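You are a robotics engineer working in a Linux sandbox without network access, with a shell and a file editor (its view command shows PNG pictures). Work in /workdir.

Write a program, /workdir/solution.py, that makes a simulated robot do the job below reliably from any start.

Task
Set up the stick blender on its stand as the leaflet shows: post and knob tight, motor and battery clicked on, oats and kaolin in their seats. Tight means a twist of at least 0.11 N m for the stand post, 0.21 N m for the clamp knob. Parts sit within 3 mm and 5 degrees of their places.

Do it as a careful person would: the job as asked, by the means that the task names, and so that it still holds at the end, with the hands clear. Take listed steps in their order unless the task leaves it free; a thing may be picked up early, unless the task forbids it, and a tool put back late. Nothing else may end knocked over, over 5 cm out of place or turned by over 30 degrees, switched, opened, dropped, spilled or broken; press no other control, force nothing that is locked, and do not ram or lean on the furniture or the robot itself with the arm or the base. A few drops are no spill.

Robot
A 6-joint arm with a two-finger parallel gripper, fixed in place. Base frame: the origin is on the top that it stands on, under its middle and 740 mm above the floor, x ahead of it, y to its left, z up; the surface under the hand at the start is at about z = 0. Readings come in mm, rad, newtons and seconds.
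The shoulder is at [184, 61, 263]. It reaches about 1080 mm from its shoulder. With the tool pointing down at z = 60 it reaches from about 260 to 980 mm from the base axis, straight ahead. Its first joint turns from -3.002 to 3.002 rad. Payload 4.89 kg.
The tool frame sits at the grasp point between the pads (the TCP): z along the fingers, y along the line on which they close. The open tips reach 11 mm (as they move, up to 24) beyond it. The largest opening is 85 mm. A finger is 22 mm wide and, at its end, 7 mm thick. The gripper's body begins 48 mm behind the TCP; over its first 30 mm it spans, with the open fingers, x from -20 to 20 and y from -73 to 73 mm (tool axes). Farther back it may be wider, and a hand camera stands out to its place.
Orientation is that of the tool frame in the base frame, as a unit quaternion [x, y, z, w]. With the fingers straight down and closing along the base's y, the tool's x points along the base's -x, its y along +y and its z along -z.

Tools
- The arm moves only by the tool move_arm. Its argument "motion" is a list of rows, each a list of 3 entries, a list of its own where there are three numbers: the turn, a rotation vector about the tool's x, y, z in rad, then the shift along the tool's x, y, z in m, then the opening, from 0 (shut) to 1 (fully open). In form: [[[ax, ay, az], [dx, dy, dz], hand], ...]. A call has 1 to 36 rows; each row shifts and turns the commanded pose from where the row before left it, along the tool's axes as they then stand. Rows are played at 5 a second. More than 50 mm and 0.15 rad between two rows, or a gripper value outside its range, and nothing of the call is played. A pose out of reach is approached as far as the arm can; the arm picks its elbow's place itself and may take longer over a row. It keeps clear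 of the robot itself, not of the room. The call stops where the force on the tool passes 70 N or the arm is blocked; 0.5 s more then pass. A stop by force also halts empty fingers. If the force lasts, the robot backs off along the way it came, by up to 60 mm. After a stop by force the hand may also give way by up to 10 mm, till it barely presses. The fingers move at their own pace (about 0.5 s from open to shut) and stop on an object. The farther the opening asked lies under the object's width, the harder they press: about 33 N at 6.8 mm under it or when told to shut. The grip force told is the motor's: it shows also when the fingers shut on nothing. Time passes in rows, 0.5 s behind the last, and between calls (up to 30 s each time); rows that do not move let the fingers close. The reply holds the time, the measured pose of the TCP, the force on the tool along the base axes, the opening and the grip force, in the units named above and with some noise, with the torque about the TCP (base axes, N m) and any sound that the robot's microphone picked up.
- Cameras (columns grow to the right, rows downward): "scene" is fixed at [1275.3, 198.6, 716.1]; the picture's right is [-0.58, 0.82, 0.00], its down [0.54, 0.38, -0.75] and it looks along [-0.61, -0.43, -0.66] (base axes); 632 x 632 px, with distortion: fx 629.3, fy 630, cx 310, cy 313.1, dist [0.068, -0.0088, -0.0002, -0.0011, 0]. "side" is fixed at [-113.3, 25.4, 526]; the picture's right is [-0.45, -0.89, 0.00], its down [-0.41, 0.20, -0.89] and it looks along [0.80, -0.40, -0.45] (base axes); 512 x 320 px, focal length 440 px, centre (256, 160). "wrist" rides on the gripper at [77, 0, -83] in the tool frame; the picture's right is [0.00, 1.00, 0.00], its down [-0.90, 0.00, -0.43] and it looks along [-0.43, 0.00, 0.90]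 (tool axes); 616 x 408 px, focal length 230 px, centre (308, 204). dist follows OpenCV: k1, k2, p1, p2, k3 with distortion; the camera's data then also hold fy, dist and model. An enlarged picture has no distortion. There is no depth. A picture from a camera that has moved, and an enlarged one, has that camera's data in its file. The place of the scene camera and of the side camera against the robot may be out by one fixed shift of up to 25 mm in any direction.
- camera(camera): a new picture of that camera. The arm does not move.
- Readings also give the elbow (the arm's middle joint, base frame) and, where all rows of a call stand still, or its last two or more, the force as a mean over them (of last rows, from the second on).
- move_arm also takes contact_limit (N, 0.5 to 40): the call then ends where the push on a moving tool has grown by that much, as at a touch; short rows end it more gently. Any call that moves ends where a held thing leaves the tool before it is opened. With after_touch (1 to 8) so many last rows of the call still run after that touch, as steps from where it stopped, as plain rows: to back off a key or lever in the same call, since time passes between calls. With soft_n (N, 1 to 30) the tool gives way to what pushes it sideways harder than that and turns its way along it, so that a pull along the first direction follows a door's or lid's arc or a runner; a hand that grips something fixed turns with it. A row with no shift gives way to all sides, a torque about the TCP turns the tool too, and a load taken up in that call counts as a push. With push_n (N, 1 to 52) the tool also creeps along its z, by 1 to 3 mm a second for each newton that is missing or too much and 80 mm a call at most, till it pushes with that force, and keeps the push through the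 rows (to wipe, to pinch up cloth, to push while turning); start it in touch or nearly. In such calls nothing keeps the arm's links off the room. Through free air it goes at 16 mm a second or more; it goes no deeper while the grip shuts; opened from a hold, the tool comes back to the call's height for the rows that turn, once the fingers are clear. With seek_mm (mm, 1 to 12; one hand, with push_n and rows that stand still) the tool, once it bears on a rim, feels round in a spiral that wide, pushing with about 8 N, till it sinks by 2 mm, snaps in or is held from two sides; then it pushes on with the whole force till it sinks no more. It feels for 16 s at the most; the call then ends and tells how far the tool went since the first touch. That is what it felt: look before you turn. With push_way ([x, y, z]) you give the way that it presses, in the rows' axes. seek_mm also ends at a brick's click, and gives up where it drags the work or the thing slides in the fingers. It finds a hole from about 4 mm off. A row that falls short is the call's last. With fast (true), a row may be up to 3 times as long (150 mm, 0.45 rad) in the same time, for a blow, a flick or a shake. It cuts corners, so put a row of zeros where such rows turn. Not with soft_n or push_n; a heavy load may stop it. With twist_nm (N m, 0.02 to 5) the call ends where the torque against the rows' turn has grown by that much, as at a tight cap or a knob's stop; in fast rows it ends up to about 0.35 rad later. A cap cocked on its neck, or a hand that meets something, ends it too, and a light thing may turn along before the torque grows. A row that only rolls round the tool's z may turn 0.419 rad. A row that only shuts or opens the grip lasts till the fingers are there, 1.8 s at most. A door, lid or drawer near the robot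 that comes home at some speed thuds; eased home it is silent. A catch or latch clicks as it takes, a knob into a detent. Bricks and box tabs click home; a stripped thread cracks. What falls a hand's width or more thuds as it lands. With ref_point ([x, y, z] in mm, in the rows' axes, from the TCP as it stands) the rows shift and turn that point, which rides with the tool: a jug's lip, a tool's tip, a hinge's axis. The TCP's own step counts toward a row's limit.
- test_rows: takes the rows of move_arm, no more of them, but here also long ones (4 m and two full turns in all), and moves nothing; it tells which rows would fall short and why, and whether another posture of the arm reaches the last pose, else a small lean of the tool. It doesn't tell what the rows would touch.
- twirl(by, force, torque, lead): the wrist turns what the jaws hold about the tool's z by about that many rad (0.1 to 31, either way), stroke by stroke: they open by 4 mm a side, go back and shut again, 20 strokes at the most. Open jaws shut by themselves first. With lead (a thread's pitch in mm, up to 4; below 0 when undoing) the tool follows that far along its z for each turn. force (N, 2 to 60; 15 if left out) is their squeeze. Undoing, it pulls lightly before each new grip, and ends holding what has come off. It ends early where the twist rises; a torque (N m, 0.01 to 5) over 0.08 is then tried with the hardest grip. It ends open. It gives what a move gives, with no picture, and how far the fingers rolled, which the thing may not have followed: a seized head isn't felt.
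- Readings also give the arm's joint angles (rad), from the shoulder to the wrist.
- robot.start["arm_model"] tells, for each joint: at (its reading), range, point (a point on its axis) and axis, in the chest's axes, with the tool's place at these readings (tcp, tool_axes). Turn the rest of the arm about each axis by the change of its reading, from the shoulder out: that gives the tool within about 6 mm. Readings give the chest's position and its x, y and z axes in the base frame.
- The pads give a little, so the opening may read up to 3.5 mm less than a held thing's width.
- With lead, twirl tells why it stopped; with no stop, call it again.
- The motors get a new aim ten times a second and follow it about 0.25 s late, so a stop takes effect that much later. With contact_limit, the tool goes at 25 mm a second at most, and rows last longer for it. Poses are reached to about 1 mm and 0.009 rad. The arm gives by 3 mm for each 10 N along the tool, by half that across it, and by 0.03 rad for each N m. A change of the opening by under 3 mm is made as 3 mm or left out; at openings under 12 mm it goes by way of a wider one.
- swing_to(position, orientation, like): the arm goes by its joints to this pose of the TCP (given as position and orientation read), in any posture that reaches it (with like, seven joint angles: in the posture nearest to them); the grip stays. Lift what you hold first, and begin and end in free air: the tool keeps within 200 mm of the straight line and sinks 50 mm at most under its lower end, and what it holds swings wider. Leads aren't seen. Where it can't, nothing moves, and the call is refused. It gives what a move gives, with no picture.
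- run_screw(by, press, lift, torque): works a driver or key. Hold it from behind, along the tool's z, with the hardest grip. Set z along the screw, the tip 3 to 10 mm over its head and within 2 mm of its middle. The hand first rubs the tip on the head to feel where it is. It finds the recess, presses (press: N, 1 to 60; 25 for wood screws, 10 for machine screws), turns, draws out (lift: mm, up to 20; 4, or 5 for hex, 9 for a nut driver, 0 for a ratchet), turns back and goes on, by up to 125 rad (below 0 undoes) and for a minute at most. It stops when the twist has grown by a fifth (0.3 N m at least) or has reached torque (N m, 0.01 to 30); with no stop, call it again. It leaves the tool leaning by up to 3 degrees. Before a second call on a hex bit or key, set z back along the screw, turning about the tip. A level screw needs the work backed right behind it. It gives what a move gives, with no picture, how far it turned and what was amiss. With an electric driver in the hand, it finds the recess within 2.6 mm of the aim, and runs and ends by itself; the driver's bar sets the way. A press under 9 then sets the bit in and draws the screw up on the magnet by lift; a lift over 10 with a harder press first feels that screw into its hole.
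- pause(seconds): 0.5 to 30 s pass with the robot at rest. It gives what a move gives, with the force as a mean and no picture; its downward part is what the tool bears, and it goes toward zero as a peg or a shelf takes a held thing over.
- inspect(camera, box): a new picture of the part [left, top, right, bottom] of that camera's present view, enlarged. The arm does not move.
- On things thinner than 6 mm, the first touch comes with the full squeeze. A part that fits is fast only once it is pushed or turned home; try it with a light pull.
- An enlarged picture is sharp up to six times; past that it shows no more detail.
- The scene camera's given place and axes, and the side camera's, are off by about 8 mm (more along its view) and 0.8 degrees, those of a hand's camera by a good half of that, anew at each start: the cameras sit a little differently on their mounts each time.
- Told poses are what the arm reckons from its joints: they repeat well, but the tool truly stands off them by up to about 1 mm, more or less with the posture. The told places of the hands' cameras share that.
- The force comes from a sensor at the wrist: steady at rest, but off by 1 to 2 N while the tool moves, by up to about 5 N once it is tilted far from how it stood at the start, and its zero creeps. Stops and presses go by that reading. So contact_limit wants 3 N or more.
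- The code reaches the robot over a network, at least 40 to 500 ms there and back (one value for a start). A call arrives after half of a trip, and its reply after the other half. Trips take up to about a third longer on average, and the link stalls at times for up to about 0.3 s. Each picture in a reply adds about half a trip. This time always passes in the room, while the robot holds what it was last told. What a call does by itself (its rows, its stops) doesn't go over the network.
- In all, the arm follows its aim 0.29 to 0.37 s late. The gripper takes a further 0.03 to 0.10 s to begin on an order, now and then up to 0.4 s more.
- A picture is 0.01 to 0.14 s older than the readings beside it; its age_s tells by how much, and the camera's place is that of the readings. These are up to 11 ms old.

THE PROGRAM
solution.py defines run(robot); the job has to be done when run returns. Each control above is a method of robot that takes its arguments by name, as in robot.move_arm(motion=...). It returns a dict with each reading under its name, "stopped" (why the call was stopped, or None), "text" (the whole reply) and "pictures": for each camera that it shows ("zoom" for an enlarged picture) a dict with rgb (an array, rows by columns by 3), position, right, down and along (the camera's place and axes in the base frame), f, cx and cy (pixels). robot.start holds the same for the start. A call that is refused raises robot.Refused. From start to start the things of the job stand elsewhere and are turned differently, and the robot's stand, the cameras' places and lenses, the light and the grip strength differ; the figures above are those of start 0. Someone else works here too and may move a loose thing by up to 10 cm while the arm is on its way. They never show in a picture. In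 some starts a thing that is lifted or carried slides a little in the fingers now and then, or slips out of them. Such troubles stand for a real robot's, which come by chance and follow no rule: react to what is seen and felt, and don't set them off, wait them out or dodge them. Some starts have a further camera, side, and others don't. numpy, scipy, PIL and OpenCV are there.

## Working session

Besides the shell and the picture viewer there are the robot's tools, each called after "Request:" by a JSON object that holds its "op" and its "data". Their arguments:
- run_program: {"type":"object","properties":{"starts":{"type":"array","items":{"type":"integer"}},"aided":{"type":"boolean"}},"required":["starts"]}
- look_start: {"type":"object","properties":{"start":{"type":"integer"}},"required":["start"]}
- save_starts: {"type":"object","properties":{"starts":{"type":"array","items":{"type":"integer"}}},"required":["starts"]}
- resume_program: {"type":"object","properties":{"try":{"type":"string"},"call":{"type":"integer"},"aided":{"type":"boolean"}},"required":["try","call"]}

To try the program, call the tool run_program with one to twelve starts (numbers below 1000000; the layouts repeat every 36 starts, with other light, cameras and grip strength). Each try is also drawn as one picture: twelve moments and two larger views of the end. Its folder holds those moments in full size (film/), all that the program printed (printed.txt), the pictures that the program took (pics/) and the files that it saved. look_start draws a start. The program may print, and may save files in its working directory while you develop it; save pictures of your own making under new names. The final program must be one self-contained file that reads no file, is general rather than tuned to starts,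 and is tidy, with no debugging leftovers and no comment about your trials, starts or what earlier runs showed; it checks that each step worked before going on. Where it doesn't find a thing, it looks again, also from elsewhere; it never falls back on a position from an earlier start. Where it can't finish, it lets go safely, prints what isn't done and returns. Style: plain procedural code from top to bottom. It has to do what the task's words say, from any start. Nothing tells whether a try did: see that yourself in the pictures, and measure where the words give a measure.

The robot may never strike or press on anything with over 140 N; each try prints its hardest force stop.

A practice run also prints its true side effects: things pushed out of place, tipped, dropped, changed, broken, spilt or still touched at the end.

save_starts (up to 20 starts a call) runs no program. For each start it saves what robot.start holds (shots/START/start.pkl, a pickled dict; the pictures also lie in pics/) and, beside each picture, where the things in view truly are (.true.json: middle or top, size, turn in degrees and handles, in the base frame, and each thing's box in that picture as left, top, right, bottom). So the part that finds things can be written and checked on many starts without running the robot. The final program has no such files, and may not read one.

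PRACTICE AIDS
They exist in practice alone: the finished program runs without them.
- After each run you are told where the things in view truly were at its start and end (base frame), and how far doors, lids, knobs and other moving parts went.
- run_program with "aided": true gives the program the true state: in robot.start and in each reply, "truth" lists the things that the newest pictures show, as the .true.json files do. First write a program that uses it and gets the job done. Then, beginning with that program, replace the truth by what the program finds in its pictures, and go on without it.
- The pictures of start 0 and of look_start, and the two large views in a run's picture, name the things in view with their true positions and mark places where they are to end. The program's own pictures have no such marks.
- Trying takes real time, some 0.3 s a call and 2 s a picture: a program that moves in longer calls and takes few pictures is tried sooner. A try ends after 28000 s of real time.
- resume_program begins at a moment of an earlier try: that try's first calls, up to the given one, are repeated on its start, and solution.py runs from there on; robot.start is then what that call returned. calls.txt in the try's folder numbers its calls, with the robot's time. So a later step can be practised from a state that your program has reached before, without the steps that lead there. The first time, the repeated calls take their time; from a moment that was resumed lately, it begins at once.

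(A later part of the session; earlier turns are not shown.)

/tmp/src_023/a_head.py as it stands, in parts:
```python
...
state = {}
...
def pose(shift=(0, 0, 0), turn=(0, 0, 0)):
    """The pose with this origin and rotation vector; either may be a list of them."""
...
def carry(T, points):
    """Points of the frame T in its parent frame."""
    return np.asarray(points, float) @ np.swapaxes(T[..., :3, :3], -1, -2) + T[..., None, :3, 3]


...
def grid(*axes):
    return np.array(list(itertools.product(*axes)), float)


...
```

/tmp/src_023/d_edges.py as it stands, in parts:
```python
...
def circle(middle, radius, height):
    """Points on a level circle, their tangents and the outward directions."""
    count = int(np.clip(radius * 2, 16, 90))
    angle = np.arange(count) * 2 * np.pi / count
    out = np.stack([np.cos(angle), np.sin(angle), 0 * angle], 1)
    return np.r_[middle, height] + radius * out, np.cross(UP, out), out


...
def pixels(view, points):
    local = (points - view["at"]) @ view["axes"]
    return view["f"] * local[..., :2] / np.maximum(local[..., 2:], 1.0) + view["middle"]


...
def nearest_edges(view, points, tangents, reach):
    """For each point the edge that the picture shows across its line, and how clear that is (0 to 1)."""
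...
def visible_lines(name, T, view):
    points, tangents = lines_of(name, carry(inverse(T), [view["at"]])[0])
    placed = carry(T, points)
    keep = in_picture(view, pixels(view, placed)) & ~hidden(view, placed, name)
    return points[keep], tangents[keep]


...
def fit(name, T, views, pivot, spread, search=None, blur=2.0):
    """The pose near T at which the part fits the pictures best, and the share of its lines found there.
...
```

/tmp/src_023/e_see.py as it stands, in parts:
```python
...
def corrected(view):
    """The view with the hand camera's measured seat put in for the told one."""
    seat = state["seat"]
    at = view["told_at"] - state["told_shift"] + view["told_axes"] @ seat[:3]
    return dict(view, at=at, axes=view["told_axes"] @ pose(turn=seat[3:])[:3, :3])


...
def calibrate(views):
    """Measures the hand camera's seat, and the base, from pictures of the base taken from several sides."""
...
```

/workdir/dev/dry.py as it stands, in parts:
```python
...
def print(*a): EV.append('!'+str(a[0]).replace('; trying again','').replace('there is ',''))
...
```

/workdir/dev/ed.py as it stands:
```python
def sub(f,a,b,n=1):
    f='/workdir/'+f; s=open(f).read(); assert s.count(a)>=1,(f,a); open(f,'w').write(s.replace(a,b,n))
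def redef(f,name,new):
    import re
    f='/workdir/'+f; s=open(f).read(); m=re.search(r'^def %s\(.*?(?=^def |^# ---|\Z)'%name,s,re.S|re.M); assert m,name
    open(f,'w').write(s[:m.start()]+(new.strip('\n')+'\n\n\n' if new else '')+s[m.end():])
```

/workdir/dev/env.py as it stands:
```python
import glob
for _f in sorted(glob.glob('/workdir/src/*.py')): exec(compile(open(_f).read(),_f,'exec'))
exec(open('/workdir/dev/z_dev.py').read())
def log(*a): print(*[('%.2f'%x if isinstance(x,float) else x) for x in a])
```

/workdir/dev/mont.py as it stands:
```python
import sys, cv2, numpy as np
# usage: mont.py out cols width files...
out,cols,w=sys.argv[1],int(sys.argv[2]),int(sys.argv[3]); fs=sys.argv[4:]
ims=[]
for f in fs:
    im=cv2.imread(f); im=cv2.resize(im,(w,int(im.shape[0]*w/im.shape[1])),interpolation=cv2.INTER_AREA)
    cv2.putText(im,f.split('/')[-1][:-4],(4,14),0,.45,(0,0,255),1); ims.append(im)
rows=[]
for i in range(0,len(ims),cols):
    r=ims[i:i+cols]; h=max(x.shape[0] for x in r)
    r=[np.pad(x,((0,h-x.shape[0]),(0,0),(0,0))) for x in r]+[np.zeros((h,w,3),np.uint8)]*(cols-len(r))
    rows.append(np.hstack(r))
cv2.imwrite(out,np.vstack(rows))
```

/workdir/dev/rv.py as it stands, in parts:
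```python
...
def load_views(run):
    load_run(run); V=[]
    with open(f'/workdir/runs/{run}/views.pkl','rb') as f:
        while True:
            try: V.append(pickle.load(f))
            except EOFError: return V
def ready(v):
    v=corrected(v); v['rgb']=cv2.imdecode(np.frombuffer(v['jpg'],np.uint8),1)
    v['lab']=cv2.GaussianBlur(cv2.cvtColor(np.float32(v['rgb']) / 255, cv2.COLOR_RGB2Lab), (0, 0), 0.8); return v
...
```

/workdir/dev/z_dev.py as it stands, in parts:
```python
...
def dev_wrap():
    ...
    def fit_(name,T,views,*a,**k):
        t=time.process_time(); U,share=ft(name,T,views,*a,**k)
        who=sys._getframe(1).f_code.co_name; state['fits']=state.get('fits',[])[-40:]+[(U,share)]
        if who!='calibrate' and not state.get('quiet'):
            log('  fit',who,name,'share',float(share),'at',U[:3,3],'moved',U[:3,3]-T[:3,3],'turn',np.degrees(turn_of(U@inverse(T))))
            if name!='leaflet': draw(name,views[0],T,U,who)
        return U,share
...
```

```bash
cd /workdir; cat src/f_find.py
```

```text
# ---------------------------------------------------------------- finding things by their colours

def blanked(tones, view, balls):
    """The tones with no number where the picture shows these balls."""
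    covered = np.zeros(tones.shape[:2], np.uint8)
    rim = unit(grid(*[(-1, 0, 1)] * 3))
    for ball in balls[(balls[:, :3] - view["at"]) @ view["axes"][:, 2] > balls[:, 3]]:
        outline = np.clip(pixels(view, ball[:3] + ball[3] * rim), -9000, 9000)
        cv2.fillConvexPoly(covered, cv2.convexHull(np.int32(outline)), 1)
    return np.where(covered[..., None] > 0, np.float32(np.nan), tones)


def tones_of(view):
    """Brightness, redness and yellowness against the wood's, and the local contrast; not a number on the fingers."""
    logs = np.log(cv2.GaussianBlur(np.float32(view["rgb"]), (0, 0), 0.7) + 6)
    tones = np.stack([logs.mean(2), logs[..., 0] - logs[..., 1], logs[..., 1] - logs[..., 2]], -1)
    if "wood" not in state:
        warm = (np.abs(tones[..., 1] - 0.15) < 0.15) & (np.abs(tones[..., 2] - 0.35) < 0.18) & (tones[..., 0] > 3.7)
        state["wood"] = np.median(tones[warm], 0)
    tones -= state["wood"]
    wooden = (np.abs(tones[..., 1:]) < (0.05, 0.07)).all(-1)
    if wooden.mean() > 0.03:
        tones -= np.median(tones[wooden], 0)
    around = cv2.medianBlur(np.uint8(np.clip(128 + 80 * tones[..., 0], 0, 255)), 2 * int(view["f"] / 20) + 1)
    tones = np.dstack([tones, tones[..., 0] - (around - 128.0) / 80]).astype(np.float32)
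    return blanked(tones, view, view["fingers"] + (0, 0, 0, 4))


def likeness(tones, colour):
    """How much the tones are of this colour, from 0 to 1."""
    if colour == "odd":
        return 1 - likeness(tones, "wood") * np.exp(-(tones[..., 3] / 0.14) ** 2)
    if colour == "print":
        return np.minimum(np.abs(tones[..., 3]) / 0.2, 1)
    middle, spread = np.float32(COLOURS[colour])
    return np.exp(-0.5 * (((tones[..., :3] - middle) / spread) ** 4).sum(-1))


def behind_leaflets(view, points):
    covered = np.zeros(points.shape[:-1], bool)
    for T in state["leaflets"]:
        board = inverse(T @ LEAFLET_BOARD)
        eye, local = carry(board, [view["at"]])[0], points @ board[:3, :3].T + board[:3, 3]
        share = local[..., 2] / (local[..., 2] - eye[2] + 1e-9)
        crossing = local[..., :2] + share[..., None] * (eye[:2] - local[..., :2])
        covered |= (share > 0) & (share < 1) & (np.abs(crossing) < LEAFLET_HALF + 4).all(-1)
    return covered


def chart_of(views, low, high, step):
    """A map of the table between two corners, whose layers are filled in when they are asked for."""
    for view in views:
        if "tones" not in view:
            view["tones"] = tones_of(view)
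    cells = np.stack(np.meshgrid(np.arange(low[0], high[0], step), np.arange(low[1], high[1], step)), -1)
    return {"views": views, "cells": cells, "step": step, "tones": {}, "layers": {}}


def layer(chart, height, colour):
    """For each cell, the share of the pictures that show this colour at this height over it; and their number."""
    height = 8 * round(height / 8)
    if height not in chart["tones"]:
        points = np.dstack([chart["cells"], np.full(chart["cells"].shape[:2], height)])
        chart["tones"][height] = np.array([sample(view["tones"], pixels(view, points), np.nan) for view in chart["views"]])
        for view, tones in zip(chart["views"], chart["tones"][height]):
            tones[behind_leaflets(view, points)] = np.nan
    if (height, colour) not in chart["layers"]:
        shares = likeness(chart["tones"][height], colour)
        count = np.isfinite(shares).sum(0)
        chart["layers"][height, colour] = np.float32(np.nansum(shares, 0) / (count + 0.3)), count
    return chart["layers"][height, colour]


def spots_round(middle, radius, height, colour, weight, count=8):
    angles = np.arange(count) * 2 * np.pi / count
    return [(middle[0] + radius * np.cos(a), middle[1] + radius * np.sin(a), height, colour, weight / count) for a in angles]


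def colour_spots(name, rest):
    """Where a thing at the pose rest shows which colour: x, y, z, colour and weight, which is below 0 for 'not'."""
    spots = []
    if name == "leaflet":
        for x in np.linspace(-195, 195, 9):
            spots += [(x, -16, 0, "wood", 0.05), (x, 4, 8, "wood", -0.05)]
            for z in (32, 96, 160, 224):
                spots += [(x, z / np.tan(LEAFLET_SLOPE), z, colour, weight)
                          for colour, weight in (("white", 0.02), ("print", 0.03), ("wood", -0.02))]
        return spots + [(x, y, z, "wood", 0.05) for x in (-228, 228) for y, z in ((4, 0), (16, 32))]
    if upright(rest):
        for middle, radius, height, colour, weight in TOP_COLOURS[name]:
            spots += spots_round(middle, radius, height, colour, weight, 8 if radius else 1)
        return spots
    outline = np.array(OUTLINES[name], float)
    for height, colour in SIDE_COLOURS[name]:
        x, _, z = carry(rest, [(0, 0, height)])[0]
        radius, share = np.interp(height, outline[:, 1], outline[:, 0]), 1 / len(SIDE_COLOURS[name])
        spots += [(x, side * radius / 2, z + radius / 2, colour, share / 3) for side in (-1, 0, 1)]
        spots += [(x, side * (radius + 11), z, colour, -share / 2.2) for side in (-1, 1)]
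    for height, (_, colour) in ((-12, SIDE_COLOURS[name][0]), (HEIGHTS[name] + 12, SIDE_COLOURS[name][-1])):
        spots.append((*carry(rest, [(0, 0, height)])[0], colour, -0.1))
    return spots


def candidates(chart, name, rest, allowed, count, angles=None):
    """The poses of a thing resting on the table that its colours speak for most, each with its score."""
    spots = colour_spots(name, rest)
    if angles is None:
        angles = np.radians(np.arange(0, 360, 7.5)) if name in ("base", "holder") or not upright(rest) else np.zeros(1)
    rows, columns = allowed.shape
    pad = int(300 / chart["step"])
    layers = {}
    for _, _, z, colour, weight in spots:
        if (z, colour, weight > 0) not in layers:
            share, seen = layer(chart, z, colour)
            layers[z, colour, weight > 0] = np.pad(share + np.float32(0.6 * (weight < 0) * (seen == 0)), pad)
    best, best_angle = np.full(allowed.shape, -1.0), np.zeros(allowed.shape)
    for angle in angles:
        score = np.zeros(allowed.shape, np.float32)
        for x, y, z, colour, weight in spots:
            at = (x + 1j * y) * np.exp(1j * angle) / chart["step"]
            column, row = pad + round(at.real), pad + round(at.imag)
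            score += np.float32(weight) * layers[z, colour, weight > 0][row:row + rows, column:column + columns]
        best_angle[score > best] = angle
        best = np.maximum(best, score)
    best[~allowed] = -1
    found = []
    for _ in range(count):
        cell = np.unravel_index(best.argmax(), best.shape)
        if best[cell] > 0.12:
            found.append((best[cell], pose((*chart["cells"][cell], 0), (0, 0, best_angle[cell])) @ rest))
        best[np.linalg.norm(chart["cells"] - chart["cells"][cell], axis=2) < (400 if name == "leaflet" else 30)] = -1
    return found


def find_table(views):
    """Notes the table's top as a pose, with x across it, and half its size."""
    chart = chart_of(views, (-1300, -1300), (1300, 1300), 5.0)
    share, count = layer(chart, 0, "wood")
    wood = cv2.morphologyEx(np.uint8(share > 0.45), cv2.MORPH_OPEN, np.ones((3, 3)))
    labels, sizes = cv2.connectedComponentsWithStats(cv2.dilate(wood, np.ones((7, 7))))[1:3]
    wood[labels != 1 + sizes[1:, cv2.CC_STAT_AREA].argmax()] = 0
    rim = chart["cells"][(wood > 0) & (cv2.dilate(np.uint8((wood == 0) & (count > 0)), np.ones((3, 3))) > 0)]
    angles = np.radians(np.arange(0, 180, 0.25))
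    lines = [np.convolve(np.bincount(np.int32((rim @ (np.cos(a), np.sin(a)) + 2000) / 2)), np.ones(4)).max() for a in angles]
    frame = min(spin(angles[np.argmax(lines)] + np.array([0, np.pi / 2])), key=lambda T: np.std(chart["cells"][wood > 0] @ T[:2, 0]))
    local = chart["cells"][wood > 0] @ frame[:2, :2]
    low, high = np.percentile(local, (0.15, 99.85), axis=0)
    state["table"] = frame @ pose((*(low + high) / 2, 0)), (high - low) / 2 + 2


def inside_table(points):
    """How far these points lie within the table's edges."""
    T, half = state["table"]
    return (half - np.abs((points[..., :2] - T[:2, 3]) @ T[:2, :2])).min(-1)


def table_chart(views, step):
    T, half = state["table"]
    corners = carry(T, grid((-half[0], half[0]), (-half[1], half[1]), [0]))[:, :2]
    return chart_of(views, np.maximum(corners.min(0) - 60, (-600, -1300)), np.minimum(corners.max(0) + 60, 1300), step)


def leaflet_boxes(T):
    """Boxes round a leaflet's board, its prop and the sheet that they stand on."""
    return [box(T @ LEAFLET_BOARD @ pose((0, 0, -8)), (*(2 * LEAFLET_HALF + 10), 24)), box(T @ pose((0, 130, 72)), (270, 116, 144)),
            box(T @ pose((0, 95, 0)), (2 * LEAFLET_HALF[0], 190, 6))]


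def map_room(views):
    """Notes the table, the leaflets that stand along one side of it and the wall behind them."""
    state["leaflets"], state["fixtures"] = [], []
    find_table(views)
    table, half = state["table"]
    chart = table_chart(views, 8.0)
    search = grid(np.arange(-32, 33, 8), np.arange(-16, 17, 8), [0], [0], [0], (-0.05, 0, 0.05))
    back = np.sign(table[:3, 0] @ (table[:3, 3] - SHOULDER)) * table[:3, 0]
    angles = np.arctan2(back[1], back[0]) - np.pi / 2 + np.radians(np.arange(-15, 16, 5))
    allowed = (inside_table(chart["cells"]) > 20) & ((chart["cells"] - table[:2, 3]) @ back[:2] > 0)
    found = [T for score, T in candidates(chart, "leaflet", np.eye(4), allowed, 3, angles) if score > 0.6]
    state["leaflets"] = [fit("leaflet", T, views, T, (20, 20, 0, 0, 0, 0.1), search, blur=8.0)[0] for T in found]
    for T in state["leaflets"]:
        state["fixtures"] += leaflet_boxes(T)
    state["fixtures"].append(box(pose((half[0] + 96) * back + 500 * UP) @ table, (200, 6000, 3000)))


def find_clutter(views):
    """Notes what else stands on the table near the parts."""
    balls = np.vstack([part_balls(name, T) for name, T in state["poses"].items() if name != "base"]) + (0, 0, 0, 8)
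    chart = table_chart([dict(view, tones=blanked(view["tones"], view, balls)) for view in views], 5.0)
    state["clutter"] = []
    cells = np.dstack([chart["cells"], np.full(chart["cells"].shape[:2], 12.0)])
    solid = (inside_table(cells) > 25) & (distance(cells, room()) > 20)
    solid &= np.min([np.linalg.norm(cells - T[:3, 3], axis=2) for T in state["poses"].values()], 0) < 260
    tops = np.zeros(solid.shape)
    for height in (8, 24, 48, 80, 120, 160):
        share, seen = layer(chart, height, "odd")
        solid &= (share > 0.62) & (seen >= 2)
        tops[cv2.morphologyEx(np.uint8(solid), cv2.MORPH_OPEN, np.ones((2, 2))) > 0] = 1.3 * height + 16
    while tops.any():
        cell = np.unravel_index(tops.argmax(), tops.shape)
        group = (tops > 0) & (np.linalg.norm(cells - cells[cell], axis=2) < 36)
        middle, radius = cv2.minEnclosingCircle(np.float32(cells[group][:, :2]))
        state["clutter"].append((np.r_[middle, tops[cell] / 2], UP, radius + 6, tops[cell] / 2))
        tops[group] = 0


# ---------------------------------------------------------------- looking for the parts

def overlook(height=480.0):
    """Wide pictures of the table from high up, round the spot that the scene camera is aimed at."""
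    scene = state["robot"].start["pictures"]["scene"]
    at, along = np.array(scene["position"]), np.array(scene["along"])
    middle = bearing_of(at - along * at[2] / along[2])
    views = []
    for side, tilt, away in ((0.5, 0.65, 470), (0.25, 0.2, 490), (0, 0.75, 500), (-0.25, 0.2, 490), (-0.5, 0.65, 470),
                             (-0.95, 0.45, 390)):
        short, roll = grid(np.arange(0, 0.9, 0.1), (np.pi, 3.0, 2.8, 2.6, -3.0, -2.8, -2.6)).T
        bearing = middle + side + short
        spots = SHOULDER * (1, 1, 0) + np.c_[away * np.cos(bearing), away * np.sin(bearing), height + 0 * bearing]
        goals = pose(spots) @ facing(bearing - short / 2, tilt, roll)
        usable = clearance(goals, tool_balls(FULL_OPENING), room()) > 15
        if usable.any() and travel(goals[usable.argmax()], rest=3, insist=False):
            views.append(look())
    return views


def go_to_see(name, T, away, others=(), toward=None, steep=0.8):
    """Takes the camera to about this far from a thing, with a free view and from another side than the other views.

    toward is the side to look from, steep the sine of the angle at which to look down.
    """
    points = corners_of(name, T)
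    middle = (points.min(0) + points.max(0)) / 2
    swing, tilt, roll, more = grid(np.radians(np.arange(-135, 181, 45)), (0.0, 0.35, 0.7), np.radians(np.arange(-135, 181, 45)),
                                   (0, 90, 200)).T
    keep = (tilt > 0) | (swing == 0)
    turns = spin(bearing_of(middle) + swing[keep]) @ pose(turn=(np.pi - tilt[keep, None]) * (0, 1, 0)) @ spin(roll[keep])
    goals = pose(middle) @ turns @ pose((20, 0, 83) - (away + more[keep, None]) * UP)
    goals = np.concatenate([[state["tool"]], goals])
    gaps = clearance(goals, loaded_balls(FULL_OPENING), room())
    gaps[0] = 50
    goals = goals[gaps > 20]
    eyes = carry(goals, [CAMERA_AT])[:, 0]
    rays = points[::7, None] + np.linspace(0.03, 0.9, 16)[:, None] * (eyes[:, None, None] - points[::7, None])
    covered = (distance(rays, near(room(without=(name, "base", "unknown")), points, 300)) < 0).any(2).mean(1)
    local = carry(inverse(goals), points)
    ahead = local[..., 2] - CAMERA_AT[2]
    aside = (np.abs(local[..., 1]) > np.where(local[..., 0] > 77 - 0.62 * ahead, 0.9, 0.36) * ahead) | (
        local[..., 0] > 77 + 0.22 * ahead) | (local[..., 0] < 77 - 1.1 * ahead)
    cost = 8 * covered + 8 * aside.mean(1) + np.abs(np.linalg.norm(eyes - middle, axis=1) - away) / 130
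    cost += 0.4 * np.abs(joints_for(goals)[0] - joints_for(state["tool"])[0]).max(1) + 0.6 * (np.arange(len(goals)) > 0)
    cost += 4 * np.maximum(np.abs(unit(eyes - middle)[:, 2] - steep) - 0.2, 0)
    if toward is not None:
        cost += 6 * (1 - unit((eyes - middle) * (1, 1, 0)) @ toward)
    for view in others:
        cost += 8 * np.maximum(0.55 - np.linalg.norm(unit(eyes - middle) - unit(view["at"] - middle), axis=1), 0)
    for best in np.argsort(cost)[:5]:
        if best == 0 or travel(goals[best], rest=3, insist=False):
            break
    open_wide()


def colour_score(name, T, view):
    """How well one picture bears out the colours of a part at the pose T."""
    foot = pose(T[:3, 3] * (1, 1, 0))
    if upright(T):
        spots, frame = colour_spots(name, T), T
    else:
        spots = colour_spots(name, lying(name))
        frame = foot @ spin(np.arctan2(T[1, 2], T[0, 2])) @ pose(-lying(name)[:3, 3] * (1, 1, 0))
    tones = sample(tones_of(view), pixels(view, carry(frame, [spot[:3] for spot in spots])), np.nan)
    return sum(weight * np.nan_to_num(likeness(tone, colour), nan=0.4) for tone, (*_, colour, weight) in zip(tones, spots))


def on_table(name, T, views, leeway):
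    """Fits a part that rests on the table, within leeway mm of the pose T."""
    middle = carry(T, [(0, 0, MIDDLES.get(name, 0))])[0]
    turns = name in ("jug", "holder", "base") or not upright(T)
    steps = np.linspace(-leeway, leeway, 9)
    search = grid(steps, steps, [0], [0], [0], np.linspace(-1, 1, 5) * leeway / 80 if turns else [0])
    return fit(name, T, views, pose(middle), (leeway, leeway, 0, 0, 0, turns * leeway / 60), search, blur=max(leeway / 4, 1.5))


def overlap(name, T):
    """How deep the part at the pose T would stick in other things."""
    balls, (boxes, cylinders) = part_balls(name, T), room(without=(name, "unknown"))
    return (balls[:, 3] - distance(balls[:, :3], (boxes, cylinders[len(state["clutter"]):]))).max()


def confirm(name, T):
    """Looks closely at a place where the part seems to be; gives how sure that is, and its pose."""
    long = not upright(T) and name in ("post", "shaft")
    go_to_see(name, T, 340)
    views = [look(corners_of(name, T), 75 if name == "jug" or long else 35)]
    if name == "jug":
        steps = np.arange(-20, 21, 5)
        turns = [fit(name, T @ spin(turn), views, T, (20, 20, 0, 0, 0, 0.5),
                     grid(steps, steps, [0], [0], [0], np.radians(np.arange(-30, 30, 7.5))), blur=4.0)
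                 for turn in np.radians(np.arange(0, 360, 60))]
        T = max(turns, key=lambda result: result[1])[0]
    guesses = [T]
    if long:
        middle = pose(carry(T, [(0, 0, HEIGHTS[name] / 2)])[0])
        guesses = [middle @ spin(turn) @ inverse(middle) @ pose(shift * unit(T[:3, 2] * (1, 1, 0))) @ T
                   for turn in (0, np.pi) for shift in range(-60, 61, 20)]
    T, share = max((on_table(name, guess, views, 12) for guess in guesses), key=lambda result: result[1])
    if long:
        views.append(look(corners_of(name, T), 20))
        T, share = on_table(name, T, views[1:], 6)
    colours = colour_score(name, T, views[-1])
    return min(share / (0.3 if name == "jug" else 0.42), colours / 0.3) - max(overlap(name, T) - 8, 0) / 15, T


def pick_out(name, chart, fallen):
    """Finds the part on the chart and notes its pose; True if it is there."""
    cells = np.dstack([chart["cells"], np.full(chart["cells"].shape[:2], 14.0)])
    allowed = (inside_table(cells) > 0) & (np.linalg.norm(cells - SHOULDER * (1, 1, 0), axis=2) < 1200)
    allowed &= np.abs(np.arctan2(cells[..., 1], cells[..., 0] - SHOULDER[0])) < 2.1
    allowed[allowed] = distance(cells[allowed], (room(without=(name, "unknown"))[0], [
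        piece for other, T in state["poses"].items() if other not in (name, "base") for piece in cylinders_of(other, T)])) > 8
    rests = [np.eye(4)] + [lying(name) for _ in range(name in SIDE_COLOURS and (fallen or name in ("post", "motor")))]
    found = [(score - np.clip(overlap(name, T) - 8, 0, 30) / 100, T) for rest in rests for score, T in candidates(chart, name, rest, allowed, 3)]
    found.sort(key=lambda guess: -guess[0])
    best = 1.0, None
    for score, T in found[:5]:
        if score > max(0.2, 0.45 * found[0][0]) and best[0] < 1.3:
            best = max(best, confirm(name, T), key=lambda result: result[0])
    if best[1] is not None:
        state["poses"][name] = best[1]
    return best[1] is not None


def at_seat(name):
    """Looks for a part that may have come to rest on or just over its seat, and notes its pose; True if it is there."""
    seat, views = seat_of(name), []
    state["poses"][name] = raised(seat, 8)
    for _ in range(3):
        go_to_see(name, seat, 280, views)
        views.append(look(corners_of(name, seat), 25))
    del state["poses"][name]
    steps, turns = np.linspace(-1, 1, 5), name in ("jug", "holder")
    pivot = seat @ pose((0, 0, HEIGHTS[name] / 2 * (name != "holder")))
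    search = grid(8 * steps, 8 * steps, np.arange(0, 21, 4), 0.16 * steps[::2], 0.16 * steps[::2], 0.15 * steps[::2] if turns else [0])
    T, share = max(fit(name, seat, views, pivot, (6, 6, 10, 0.08, 0.08, 0.15 * turns), search, blur=3.0),
                   fit(name, seat, views, pivot, (2, 2, 2, 0.015, 0.015, 0.06 * turns), blur=1.5), key=lambda result: result[1])
    if share > (0.3 if name == "jug" else 0.42):
        state["poses"][name] = T
    return name in state["poses"]


def search_for(name):
    """Looks for a part that is not where it was: first round that place, then all over the table."""
    last = state["poses"].pop(name, None)
    state["unknown"] = True
    try:
        if last is not None:
            last, views = pose(last[:3, 3] * (1, 1, 0)), []
            if np.linalg.norm(last[:2, 3] - seat_of(name)[:2, 3]) < 45 and at_seat(name):
                return
            for _ in range(3):
                go_to_see(name, last, 430, views)
                views.append(look())
            if pick_out(name, chart_of(views, last[:2, 3] - 330, last[:2, 3] + 330, 3.0), True):
                return
        for height in (480, 400):
            if pick_out(name, table_chart(overlook(height), 4.0), True):
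                return
    finally:
        state["unknown"] = False
    raise Trouble(f"the {name} is not to be found")


def survey():
    """Maps the table, measures the base and the hand camera, and finds all parts."""
    move(aloft(state["tool"], 430, 560))
    for height in (480, 420, 540):
        views = overlook(height)
        map_room(views)
        chart = table_chart(views, 4.0)
        for _, T in candidates(chart, "base", np.eye(4), inside_table(chart["cells"]) > 40, 1):
            state["poses"]["base"] = on_table("base", T, views, 16)[0]
        if "base" in state["poses"] and measure_base():
            break
    else:
        raise Trouble("the base is not to be found")
    views = [corrected(view) for view in views]
    map_room(views)
    chart = table_chart(views, 4.0)
    missing = [name for name in ("lid", "jug", "knob", "oats", "kaolin", "motor", "holder", "battery", "shaft", "post")
               if not pick_out(name, chart, False)]
    for name in missing:
        search_for(name)
    find_clutter(views)
    state["unknown"] = False
```

```bash
cd /workdir; sed -n 80,140p dev/z_dev.py; cat src/d_edges.py; ls runs/023_start21 | head -30
```

```text
_run=run
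def run(robot):
    dev_wrap(); g=globals()
    for fn in ('lower','sits','follow_base','stand_stays','at_seat','push_home','put_down_anyhow','inspect_step','search_for','find_buttons','recover','set_down','press','do_step','tighten'):
        def w(f,fn):
            def h(*a,**k):
                if fn in('search_for','recover','set_down','do_step','push_home','put_down_anyhow'): log('##',fn,*[x for x in a if isinstance(x,str)])
                if fn=='follow_base': B0=state['poses']['base']
                r=f(*a,**k)
                if fn=='lower': log('HIGH',state['held'][0],float(height_over(a[0])))
                if fn=='at_seat' or fn=='stand_stays' and not r: log('##',fn,a[0],r)
                if fn=='press': log('PRESSED',a,k,held_pose()[:3,3],r)
                if fn=='sits': off=inverse(seat_of(a[0]))@state['poses'][a[0]]; log('SITS',a[0],r,off[:3,3],np.degrees(turn_of(off)),'pose',state['poses'][a[0]][:3,3],'truth',state.get('truth',{}).get(a[0]))
                if fn=='tighten': log('TIGHT',a[0],r,'truth',state.get('truth',{}).get('post'),state.get('truth',{}).get('holder'))
                if fn=='inspect_step' and a[0]=='knob': log('AFTERKNOB',[(n,(inverse(seat_of(n))@state['poses'][n])[:2,3]) for n in('holder','shaft')])
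                if fn=='follow_base' and B0 is not state['poses']['base']: log('BASE moved',state['poses']['base'][:3,3],np.degrees(heading(state['poses']['base'])))
                if fn=='find_buttons': log('BUTTONS',float(np.degrees(heading(state['poses']['motor']))),state.get('truth',{}).get('motor'))
                return r
            return h
        g[fn]=w(g[fn],fn)
    lk=g['look']; VS=[]
    def look_(*a,**k):
        import sys
        v=lk(*a,**k); w={k:x for k,x in v.items() if k not in('lab','rgb')}
        w.update(jpg=cv2.imencode('.jpg',v['rgb'],[1,96,cv2.IMWRITE_JPEG_SAMPLING_FACTOR,cv2.IMWRITE_JPEG_SAMPLING_FACTOR_444])[1].tobytes(),t=state['reply']['time_s'],who=sys._getframe(1).f_code.co_name,poses=dict(state['poses']),truth=dict(state.get('truth',{})))
        with open('views.pkl','ab') as f: pickle.dump(w,f)
        return v
    g['look']=look_
    st=g['settle']
    def settle_(T,*a):
        st(T,*a); e=inverse(T)@state['tool']; a=inverse(T)@state['aim']; log('SETTLE left',e[:3,3],turn_of(e)*1000,'aim',a[:3,3],turn_of(a)*1000)
    g['settle']=settle_
    import builtins
    def print_(*a): log('PRINT',*a); builtins.print(*a)
    g['print']=print_
    try: _run(Spy(robot))
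    except Exception: log(traceback.format_exc()); builtins.print(traceback.format_exc()[-600:])
    log('cpu',time.process_time()); dev_save()
def dev_begin(robot):
    dev_wrap()
    state.update(robot=robot,poses={},fixtures=[],leaflets=[],clutter=[],held=None,unknown=True,seat=np.zeros(6),told_shift=np.zeros(3),opening=85.)
    take_in(robot.start); state['aim']=state['tool']
def dev_save(name='state.pkl'):
    pickle.dump({k:v for k,v in state.items() if k not in('robot','reply','lastview','fits')},open(name,'wb'))
# ---------------------------------------------------------------- the lines that a part shows

def circle(middle, radius, height):
    """Points on a level circle, their tangents and the outward directions."""
    count = int(np.clip(radius * 2, 16, 90))
    angle = np.arange(count) * 2 * np.pi / count
    out = np.stack([np.cos(angle), np.sin(angle), 0 * angle], 1)
    return np.r_[middle, height] + radius * out, np.cross(UP, out), out


def stroke(start, end, step=4.0):
    start, end = np.asarray(start, float), np.asarray(end, float)
    count = int(np.clip(np.linalg.norm(end - start) / step, 1, 24))
    share = (np.arange(count)[:, None] + 0.5) / count
    return start + share * (end - start), np.tile(unit(end - start), (count, 1))


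def flanks(low, high, eye):
    """The two lines along which the eye grazes the cone between two (radius, height) pairs."""
    slope = (high[0] - low[0]) / (high[1] - low[1])
    share = (low[0] + slope * (eye[2] - low[1])) / max(np.hypot(eye[0], eye[1]), 1e-6)
    lines = []
    if abs(share) < 0.97:
        for side in (-1, 1):
            angle = np.arctan2(eye[1], eye[0]) + side * np.arccos(share)
            out = np.array([np.cos(angle), np.sin(angle), 0])
            lines.append(stroke(low[0] * out + low[1] * UP, high[0] * out + high[1] * UP, 3.0))
    return lines


def turned_lines(name, eye):
    outline = np.array(OUTLINES[name], float)
    lines = [circle((0, 0), radius, height)[:2] for radius, height, shows in outline if shows]
    for low, high in zip(outline, outline[1:]):
        if high[1] - low[1] > 3:
            lines += flanks(low, high, eye)
    points, tangents = (np.concatenate(x) for x in zip(*lines))
    rays = points[:, None] + unit(eye - points)[:, None] * np.geomspace(1, 170, 22)[:, None]
    girth = np.interp(rays[..., 2], outline[:, 1] + np.arange(len(outline)) * 1e-3, outline[:, 0], 0, 0)
    seen = (np.hypot(rays[..., 0], rays[..., 1]) > girth - 0.15).all(1)
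    return points[seen], tangents[seen]


def ring_lines(middle, outer, lip, bore, bottom, top, eye):
    """A ring with a chamfered bore, seen from above."""
    lines = [circle(middle, outer, top)[:2], circle(middle, lip, top)[:2]]
    points, tangents, out = circle(middle, outer, bottom)
    near = (unit(eye - points) * out).sum(1) > 0.15
    lines.append((points[near], tangents[near]))
    points, tangents, out = circle(middle, bore, bottom)
    ray = eye - points
    leaves = points + ray * ((top - bottom) / ray[:, 2:])
    far = ((ray * out).sum(1) < 0) & (np.linalg.norm(leaves[:, :2] - middle, axis=1) < bore)
    return lines + [(points[far], tangents[far])]


def base_lines(eye):
    lines = ring_lines(JUG_SEAT, 50.1, 46.6, 43.7, PLATE_TOP, RING_TOP, eye)
    for seat in (OATS_SEAT, KAOLIN_SEAT):
        lines += ring_lines(seat, 30.1, 26.6, 24.2, PLATE_TOP, RING_TOP, eye)[:2]
    (x, y), edge = PLATE_HALF, PLATE_TOP - 0.6
    for side in (-1, 1):
        lines.append(stroke((14 - x, side * y, edge), (x - 14, side * y, edge)))
        lines.append(stroke((side * x, 14 - y, edge), (side * x, y - 14, edge)))
    return tuple(np.concatenate(x) for x in zip(*lines))


def holder_lines(eye):
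    lines = ring_lines((0, 0), 26.0, 20.7, 18.4, 0, HOLDER_HEIGHT, eye)
    lines += ring_lines((0, HOLDER_SPAN), 15.2, 9.3, 7.6, 0, HOLDER_HEIGHT, eye)
    points, tangents = (np.concatenate(x) for x in zip(*lines))
    free = (np.abs(points[:, 0]) > 10) | (points[:, 1] < 23) | (points[:, 1] > 74.5)
    lines = [(points[free], tangents[free])]
    for x in (-9, 9):
        height = HOLDER_HEIGHT if (eye[0] - x) * x < 0 else 0
        lines.append(stroke((x, 27, height), (x, 70, height), 2.5))
    return tuple(np.concatenate(x) for x in zip(*lines))


def tube_lines(points, tangents, radius, eye):
    across = radius * unit(np.cross(tangents, eye - points))
    return [(points - across, tangents), (points + across, tangents)]


def jug_lines(eye):
    angle = np.radians(np.arange(97.5, -1, -7.5))
    half = np.vstack([SPOUT, JUG_RIM * np.c_[np.cos(angle), np.sin(angle)]])
    rim = np.vstack([half, half[-2:0:-1] * (1, -1)])
    rim = np.c_[rim, np.full(len(rim), JUG_HEIGHT)]
    before, after, further = (np.roll(rim, k, 0) for k in (1, -1, -2))
    lines = tube_lines(np.vstack([rim, (9 * (rim + after) - before - further) / 16]),
                       unit(np.vstack([after - before, after - rim])), 1.0, eye)
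    for start, end in zip(HANDLE, HANDLE[1:]):
        lines += tube_lines(*stroke(start, end, 3.0), 4.6, eye)
    lines.append(circle((0, 0), JUG_FOOT, 3.0)[:2])
    lines += [line for line in flanks((JUG_FOOT, 0), (JUG_RIM + 0.4, JUG_HEIGHT), eye) if line[0][0, 0] > -15]
    return tuple(np.concatenate(x) for x in zip(*lines))


def leaflet_lines(eye):
    corners = carry(LEAFLET_BOARD, np.c_[LEAFLET_HALF * [(-1, -1), (1, -1), (1, 1), (-1, 1)], np.zeros(4)])
    return tuple(np.concatenate(x) for x in zip(*map(stroke, corners, np.roll(corners, 1, 0))))


def lines_of(name, eye):
    """Points on the lines that the part shows to an eye in its frame, and their tangents."""
    special = {"base": base_lines, "holder": holder_lines, "jug": jug_lines, "leaflet": leaflet_lines}
    return special[name](eye) if name in special else turned_lines(name, eye)


# ---------------------------------------------------------------- fitting those lines to pictures

def pixels(view, points):
    local = (points - view["at"]) @ view["axes"]
    return view["f"] * local[..., :2] / np.maximum(local[..., 2:], 1.0) + view["middle"]


def sample(image, uv, outside=0.0):
    flat = np.clip(uv.reshape(-1, 2), -10, 5000).astype(np.float32)
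    padded = np.pad(flat, ((0, -len(flat) % 512), (0, 0))).reshape(-1, 512, 2)
    values = cv2.remap(image, padded, None, cv2.INTER_LINEAR, borderValue=(outside,) * 4)
    return values.reshape(-1, *image.shape[2:])[:len(flat)].reshape(uv.shape[:-1] + image.shape[2:])


def in_picture(view, uv, border=4):
    height, width = view["lab"].shape[:2]
    return (uv > border).all(-1) & (uv[..., 0] < width - border) & (uv[..., 1] < height - border)


def normals(view, points, tangents):
    along = unit(pixels(view, points + 0.1 * tangents) - pixels(view, points))
    return np.stack([-along[..., 1], along[..., 0]], -1)


def zoom_at(view, points):
    """Pixels for each mm."""
    return view["f"] / max(np.median((points - view["at"]) @ view["axes"][:, 2]), 30.0)


def nearest_edges(view, points, tangents, reach):
    """For each point the edge that the picture shows across its line, and how clear that is (0 to 1)."""
    uv, across, scale = pixels(view, points), normals(view, points, tangents), zoom_at(view, points)
    span = max(reach * scale, 1.5)
    step = max(0.5, span / 16)
    offsets = np.arange(-np.ceil(span / step) - 2, np.ceil(span / step) + 3) * step
    line = uv[:, None] + offsets[:, None] * across[:, None]
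    along = across[:, None, ::-1] * (1, -1)
    colours = np.mean([sample(view["lab"], line + k * along) for k in (-3, -1.5, 0, 1.5, 3)], 0)
    slope = np.linalg.norm(colours[:, 2:] - colours[:, :-2], axis=2) / (2 * step)
    before, middle, after = slope[:, :-2], slope[:, 1:-1], slope[:, 2:]
    clear = np.where((middle >= before) & (middle > after), middle ** 2 / (middle ** 2 + view["grain"] ** 2), 0)
    pick = (clear * middle ** 0.3 * np.exp(-(offsets[2:-2] / span) ** 2)).argmax(1)[:, None]
    before, middle, after, clear = (np.take_along_axis(x, pick, 1)[:, 0] for x in (before, middle, after, clear))
    found = offsets[2:-2][pick[:, 0]] + step * np.clip(
        0.5 * (before - after) / np.minimum(before - 2 * middle + after, -1e-6), -1, 1)
    return uv + found[:, None] * across, across / scale, clear


def edge_scores(view, points, tangents, poses, blur):
    """How well the picture bears out the lines at each of many poses, with a leeway of blur mm."""
    placed = carry(poses, points)
    sigma = max(0.5 * blur * zoom_at(view, placed[len(poses) // 2]), 0.7)
    smooth = cv2.GaussianBlur(view["lab"], (0, 0), sigma)
    uv = pixels(view, placed)
    across = normals(view, placed, tangents @ np.swapaxes(poses[:, :3, :3], 1, 2))
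    slope = np.linalg.norm(sample(smooth, uv + sigma * across) - sample(smooth, uv - sigma * across), axis=-1)
    return (in_picture(view, uv, sigma + 2) * slope / (slope + 6.0)).sum(1)


def visible_lines(name, T, view):
    points, tangents = lines_of(name, carry(inverse(T), [view["at"]])[0])
    placed = carry(T, points)
    keep = in_picture(view, pixels(view, placed)) & ~hidden(view, placed, name)
    return points[keep], tangents[keep]


def jug_turned(T, views):
    """The jug's pose T, turned about its axis to where spout and handle fit best."""
    turns = np.arange(-0.3, 0.301, 0.01)
    score = -15 * turns ** 2
    for view in views:
        points, tangents = visible_lines("jug", T, view)
        outer = np.hypot(points[:, 0], points[:, 1]) > JUG_RIM + 4
        if outer.sum() > 20:
            score += edge_scores(view, points[outer], tangents[outer], T @ spin(turns), 1.2)
    return T @ spin(turns[score.argmax()])


def fit(name, T, views, pivot, spread, search=None, blur=2.0):
    """The pose near T at which the part fits the pictures best, and the share of its lines found there.

    The pose may shift and turn in the frame pivot by about spread (x, y, z and the three turns).
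    search lists such changes to be tried first.
    """
    spread = np.asarray(spread, float)
    free = spread > 0
    part = inverse(pivot) @ T

    def placed(change):
        return pivot @ pose(change[..., :3], change[..., 3:]) @ part

    def misfit(values, matches):
        trial = np.zeros(6)
        trial[free] = values
        T = placed(trial)
        gaps = [((pixels(view, carry(T, points)) - uv) * across).sum(1) * clear
                for view, points, uv, across, clear in matches]
        return np.concatenate(gaps + [np.repeat(0.08 * values / spread[free], 12)])

    starts = [(np.zeros(6), min(blur, 1.2) if search is not None else blur)]
    if search is not None:
        score = np.zeros(len(search))
        for view in views:
            points, tangents = visible_lines(name, T, view)
            thin = max(1, len(points) // 160)
            if len(points) > 10:
                score += thin * edge_scores(view, points[::thin], tangents[::thin], placed(search), blur)
        marks = carry(placed(search), [(0, 0, 0), (0, 0, HEIGHTS[name]), (HEIGHTS[name] / 2, 0, 0)])
        for _ in range(3):
            best = score.argmax()
            starts.append((search[best].copy(), blur))
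            score[np.linalg.norm(marks - marks[best], axis=2).max(1) < 2.2 * blur] = -1
    results = [(0.0, 0.0, T)]
    for change, leeway in starts:
        for reach in (1.5 * leeway, leeway, 1.2, 0.8):
            matches = []
            for view in views:
                points, tangents = visible_lines(name, placed(change), view)
                if len(points) > 10:
                    now = placed(change)
                    matches.append((view, points) + nearest_edges(view, carry(now, points), tangents @ now[:3, :3].T, reach))
            if not matches:
                break
            change[free] = least_squares(misfit, change[free], loss="cauchy", f_scale=0.3 * reach, args=(matches,),
                                         x_scale=np.array([1, 1, 1, 0.01, 0.01, 0.01])[free], max_nfev=6).x
        else:
            found = []
            for view, points, uv, across, clear in matches:
                gap = ((pixels(view, carry(placed(change), points)) - uv) * across).sum(1)
                found.append(clear * np.exp(-(gap / (0.45 + 0.5 * np.linalg.norm(across[0]))) ** 2))
            found = np.concatenate(found)
            share = found.sum() / (len(found) + 15)
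            results.append((share - 0.004 * np.sum((change[free] / spread[free]) ** 2) ** 0.5, share, placed(change)))
    _, share, T = max(results, key=lambda result: result[0])
    if name == "jug" and search is not None:
        return fit(name, jug_turned(T, views), views, pivot, spread, blur=1.0)
    return T, share


calls.txt
f001_base_on_table.jpg
f002_base_on_table.jpg
f003_base_on_table.jpg
film
film.png
log.txt
pics
printed.txt
solution.py
state.pkl
views.pkl
```

```bash
cd /workdir; cat > dev/t_cal.py <<'E'
exec(open('/workdir/dev/rv.py').read())
import sys
def cal(run,show=False):
    V=load_views(run); vs=[v for v in V if v['who']=='measure_base'][:11]
    state['seat']=np.zeros(6); state['poses']=dict(vs[0]['poses']); state['clutter']=[]
    vs=[ready(v) for v in vs]; S=[]
    f0=fit
    def f(*a,**k):
        r=f0(*a,**k); S.append(r); return r
    globals()['fit']=f
    ok=calibrate(vs); globals()['fit']=f0
    print(run,ok,np.array([s for _,s in S[1::2]]),state['seat']*(1,1,1,1e3,1e3,1e3),state['poses']['base'][:2,3],flush=True)
    if show:
        for k,(v,(T,s)) in enumerate(zip(vs,S[1::2])):
            v=dict(v,at=v['told_at']-state['told_shift'],axes=v['told_axes']); im=v['rgb'][:,:,::-1].copy()
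            for u in pixels(v,carry(T,visible_lines('base',T,v)[0])): cv2.circle(im,(int(u[0]*8),int(u[1]*8)),6,(0,0,255),-1,cv2.LINE_AA,3)
            cv2.imwrite('/tmp/c%02d.png'%k,im)
if __name__=='__main__':
    for r in sys.argv[1:]: cal(r,r==sys.argv[1])
E
python3 dev/t_cal.py 023_start21 023_start18 023_start50; python3 dev/mont.py /tmp/m.png 2 616 /tmp/c00.png /tmp/c02.png /tmp/c06.png /tmp/c09.png
```

```text
023_start21 False [0.51 0.38 0.52 0.47 0.46 0.5  0.75 0.44 0.68 0.44 0.5 ] [0. 0. 0. 0. 0. 0.] [ 579.89 -344.3 ]
023_start18 True [0.79 0.76 0.82 0.86 0.79 0.77 0.8  0.75 0.77 0.81 0.84] [-0.6  -2.85  3.22 -3.46 -5.5   2.57] [ 658.06 -345.07]
023_start50 True [0.86 0.77 0.91 0.46 0.55 0.83 0.88 0.47 0.57 0.91 0.89] [ 5.77  1.26 -6.79  8.46 -0.8   4.02] [ 766.67 -147.14]
```

View /tmp/m.png

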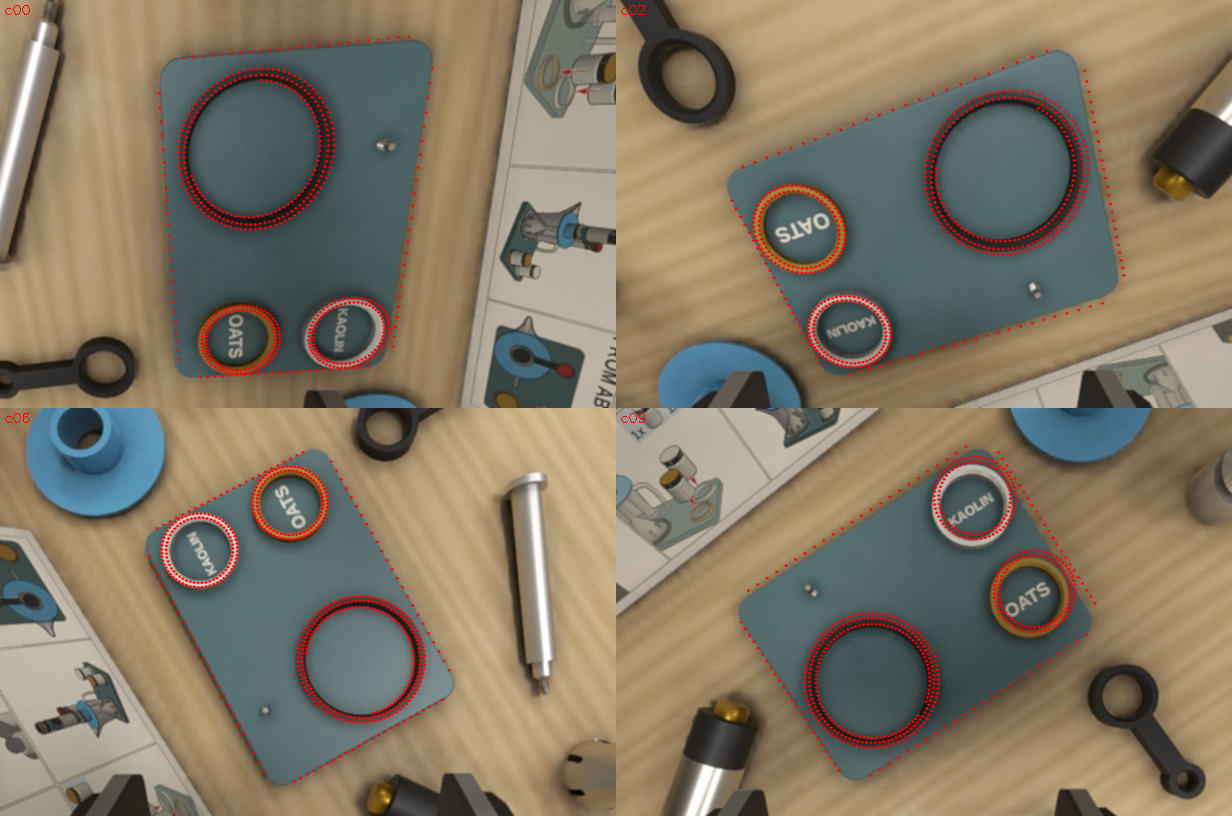

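```bash
cd /workdir; python3 - <<'E'
exec(open('dev/ed.py').read())
redef('src/e_see.py','calibrate','''
def base_edges(view, leeway):
    """The view, points on the base's lines and the edges that it shows for them; None if the base doesn't fit."""
    base, steps = state["poses"]["base"], np.linspace(-1, 1, 5)
    across = np.arange(-leeway, leeway + 1, 3.0)
    T, _ = fit("base", base, [view], base, (10, 10, 10, 0, 0, 0.1),
               grid(across, across, 0.8 * leeway * steps, [0], [0], leeway / 300 * steps), blur=3.5)
    T, share = fit("base", T, [view], T, (5, 5, 6, 0.01, 0.01, 0.02), blur=3.0)
    points, tangents = visible_lines("base", T, view)
    return (view, points) + nearest_edges(view, carry(T, points), tangents @ T[:3, :3].T, 0.8) if share > 0.55 else None


def calibrate(views):
    """Measures the hand camera's seat, and the base, from pictures of the base taken from several sides."""
    state["told_shift"] = np.mean([view["shift"] for view in views], 0)

    def misfit(values, bound):
        state["seat"] = values[3:9]
        T = base @ pose((*values[:2], 0), (0, 0, values[2]))
        errors = [values[3:9] / (4, 4, 4, 0.008, 0.008, 0.008), values[9:] / 0.3]
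        for (view, points, uv, across, clear), stray in zip(matches, values[9:].reshape(-1, 3)):
            gaps = ((pixels(corrected(view), carry(T, points) + stray) - uv) * across).sum(1) * clear
            errors.append(bound * np.arctan(gaps / bound) * 30 / np.sqrt(len(points)))
        return np.concatenate(errors)

    for leeway, needed in ((21, 3), (6, 5)):
        base = state["poses"]["base"]
        matches = [match for match in (base_edges(corrected(view), leeway) for view in views) if match]
        if len(matches) < needed:
            return False
        values = np.r_[0, 0, 0, state["seat"], np.zeros(3 * len(matches))]
        for bound in (20.0, 0.6):
            values = least_squares(misfit, values, x_scale="jac", args=(bound,), max_nfev=12).x
        state["seat"] = values[3:9]
        state["poses"]["base"] = base @ pose((*values[:2], 0), (0, 0, values[2]))
    return np.abs(values[9:]).max() < 1.5
''')
sub('dev/z_dev.py',"who!='calibrate'","who!='base_edges'")
s=open('dev/t_cal.py').read()
s=s.replace("state['seat']=np.zeros(6);","old=state['seat']*(1,1,1,1e3,1e3,1e3); state['seat']=np.zeros(6);").replace("np.array([s for _,s in S[1::2]])","'min %.2f %.2f mean %.2f'%(min(s for _,s in S[1:len(S)//2:2]),min(s for _,s in S[len(S)//2+1::2]),np.mean([s for _,s in S[len(S)//2+1::2]]))").replace("state['poses']['base'][:2,3],flush","state['seat']*(1,1,1,1e3,1e3,1e3)-old,flush")
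open('dev/t_cal.py','w').write(s)
E
cat dev/env.py; export OMP_NUM_THREADS=1; (timeout 560 python3 dev/t_cal.py 023_start{21,18,50,82,76,87,52,79,48,19} > /tmp/a.txt 2>&1 &  timeout 560 python3 dev/t_cal.py 021_start{8,9,10,11,13,16,17,40,43,51} > /tmp/b.txt 2>&1; wait); cat /tmp/a.txt /tmp/b.txt
```

```text
import glob
for _f in sorted(glob.glob('/workdir/src/*.py')): exec(compile(open(_f).read(),_f,'exec'))
exec(open('/workdir/dev/z_dev.py').read())
def log(*a): print(*[('%.2f'%x if isinstance(x,float) else x) for x in a])
023_start21 True min 0.65 0.65 mean 0.72 [  2.2    1.11 -11.39   1.41   8.65   1.67] [  2.2    1.11 -11.39   1.41   8.65   1.67]
023_start18 True min 0.76 0.75 mean 0.80 [-0.59 -2.88  3.22 -3.52 -5.56  2.66] [ 0.04 -0.1   0.01 -0.27 -0.14  0.1 ]
023_start50 True min 0.78 0.78 mean 0.87 [ 5.87  1.27 -6.9   8.52 -0.93  4.14] [ 0.09  0.01 -0.1   0.04 -0.09  0.1 ]
023_start82 True min 0.75 0.75 mean 0.79 [ 2.16 -3.32  1.02 -4.13 -4.46 -6.97] [ 0.14 -0.14 -0.   -0.37 -0.34 -0.23]
023_start76 True min 0.76 0.76 mean 0.81 [ 2.11 -0.97  2.27 -3.38  3.98  1.3 ] [-0.   -0.02  0.   -0.06  0.02 -0.05]
023_start87 True min 0.80 0.80 mean 0.84 [ 3.96  1.78 -1.62  2.05  0.45  4.72] [ 0.03 -0.    0.01 -0.01 -0.1   0.02]
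023_start52 True min 0.74 0.74 mean 0.79 [ 3.77 -3.66  8.12 -2.66 -2.39  0.94] [ 0.1  -0.79  0.55 -0.96  0.38 -0.59]
023_start79 True min 0.73 0.73 mean 0.80 [ 0.44 -1.87 -7.9  -0.12  2.16 -1.2 ] [-0.24  0.41 -0.05  0.88  0.73 -0.11]
023_start48 True min 0.75 0.75 mean 0.80 [ 2.8  -0.08  6.37  2.46 -8.44 -8.85] [-0.03  0.23  0.22  0.8  -0.02  0.09]
023_start19 True min 0.76 0.76 mean 0.81 [-3.06  0.46  9.54 -6.46  9.38 -9.36] [ 0.15  0.94  0.85  2.17  0.72 -2.79]
021_start8 True min 0.80 0.81 mean 0.85 [ 3.65  1.01 -6.68 -1.19 -1.55  1.73] [-0.08 -0.07 -0.02 -0.18  0.37 -0.19]
021_start9 True min 0.61 0.70 mean 0.77 [ 6.01  3.52 -1.81 -4.39  0.22  0.46] [ 0.04  0.38  0.09  0.68  0.27 -1.12]
021_start10 True min 0.80 0.80 mean 0.83 [-1.82  1.37 -3.89 -2.56  8.43 -4.85] [-0.01 -0.04 -0.02 -0.14  0.08 -0.22]
021_start11 True min 0.82 0.82 mean 0.85 [-1.61  5.35 -0.88  2.2  -4.71  4.35] [-0.02 -0.03  0.   -0.05  0.06  0.02]
021_start13 True min 0.82 0.82 mean 0.86 [ 2.3  -1.45 -9.43  4.74 -2.73  2.2 ] [ 0.12  0.   -0.02  0.05 -0.25 -0.11]
021_start16 True min 0.82 0.82 mean 0.85 [ 1.69 -2.55  9.28 -1.05  5.7   3.86] [-0.17 -0.53  0.82 -0.58  0.3   1.19]
021_start17 True min 0.61 0.61 mean 0.71 [ 0.57 -2.86 -8.06  1.22 -0.63  1.3 ] [-0.01 -0.02 -0.01 -0.06  0.03  0.02]
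021_start40 True min 0.82 0.82 mean 0.85 [ 0.96  3.06 -1.42  2.11 -1.34 -8.38] [ 0.01  0.02  0.01  0.06 -0.01 -0.13]
021_start43 True min 0.74 0.74 mean 0.83 [-3.04 -1.86  4.18  0.67  1.75 -4.98] [-0.   -0.01  0.   -0.03  0.01 -0.02]
021_start51 True min 0.67 0.67 mean 0.71 [-4.58  4.43  0.2  -1.08 -1.32  2.95] [-0.01  0.04  0.01  0.1  -0.07  0.37]
```

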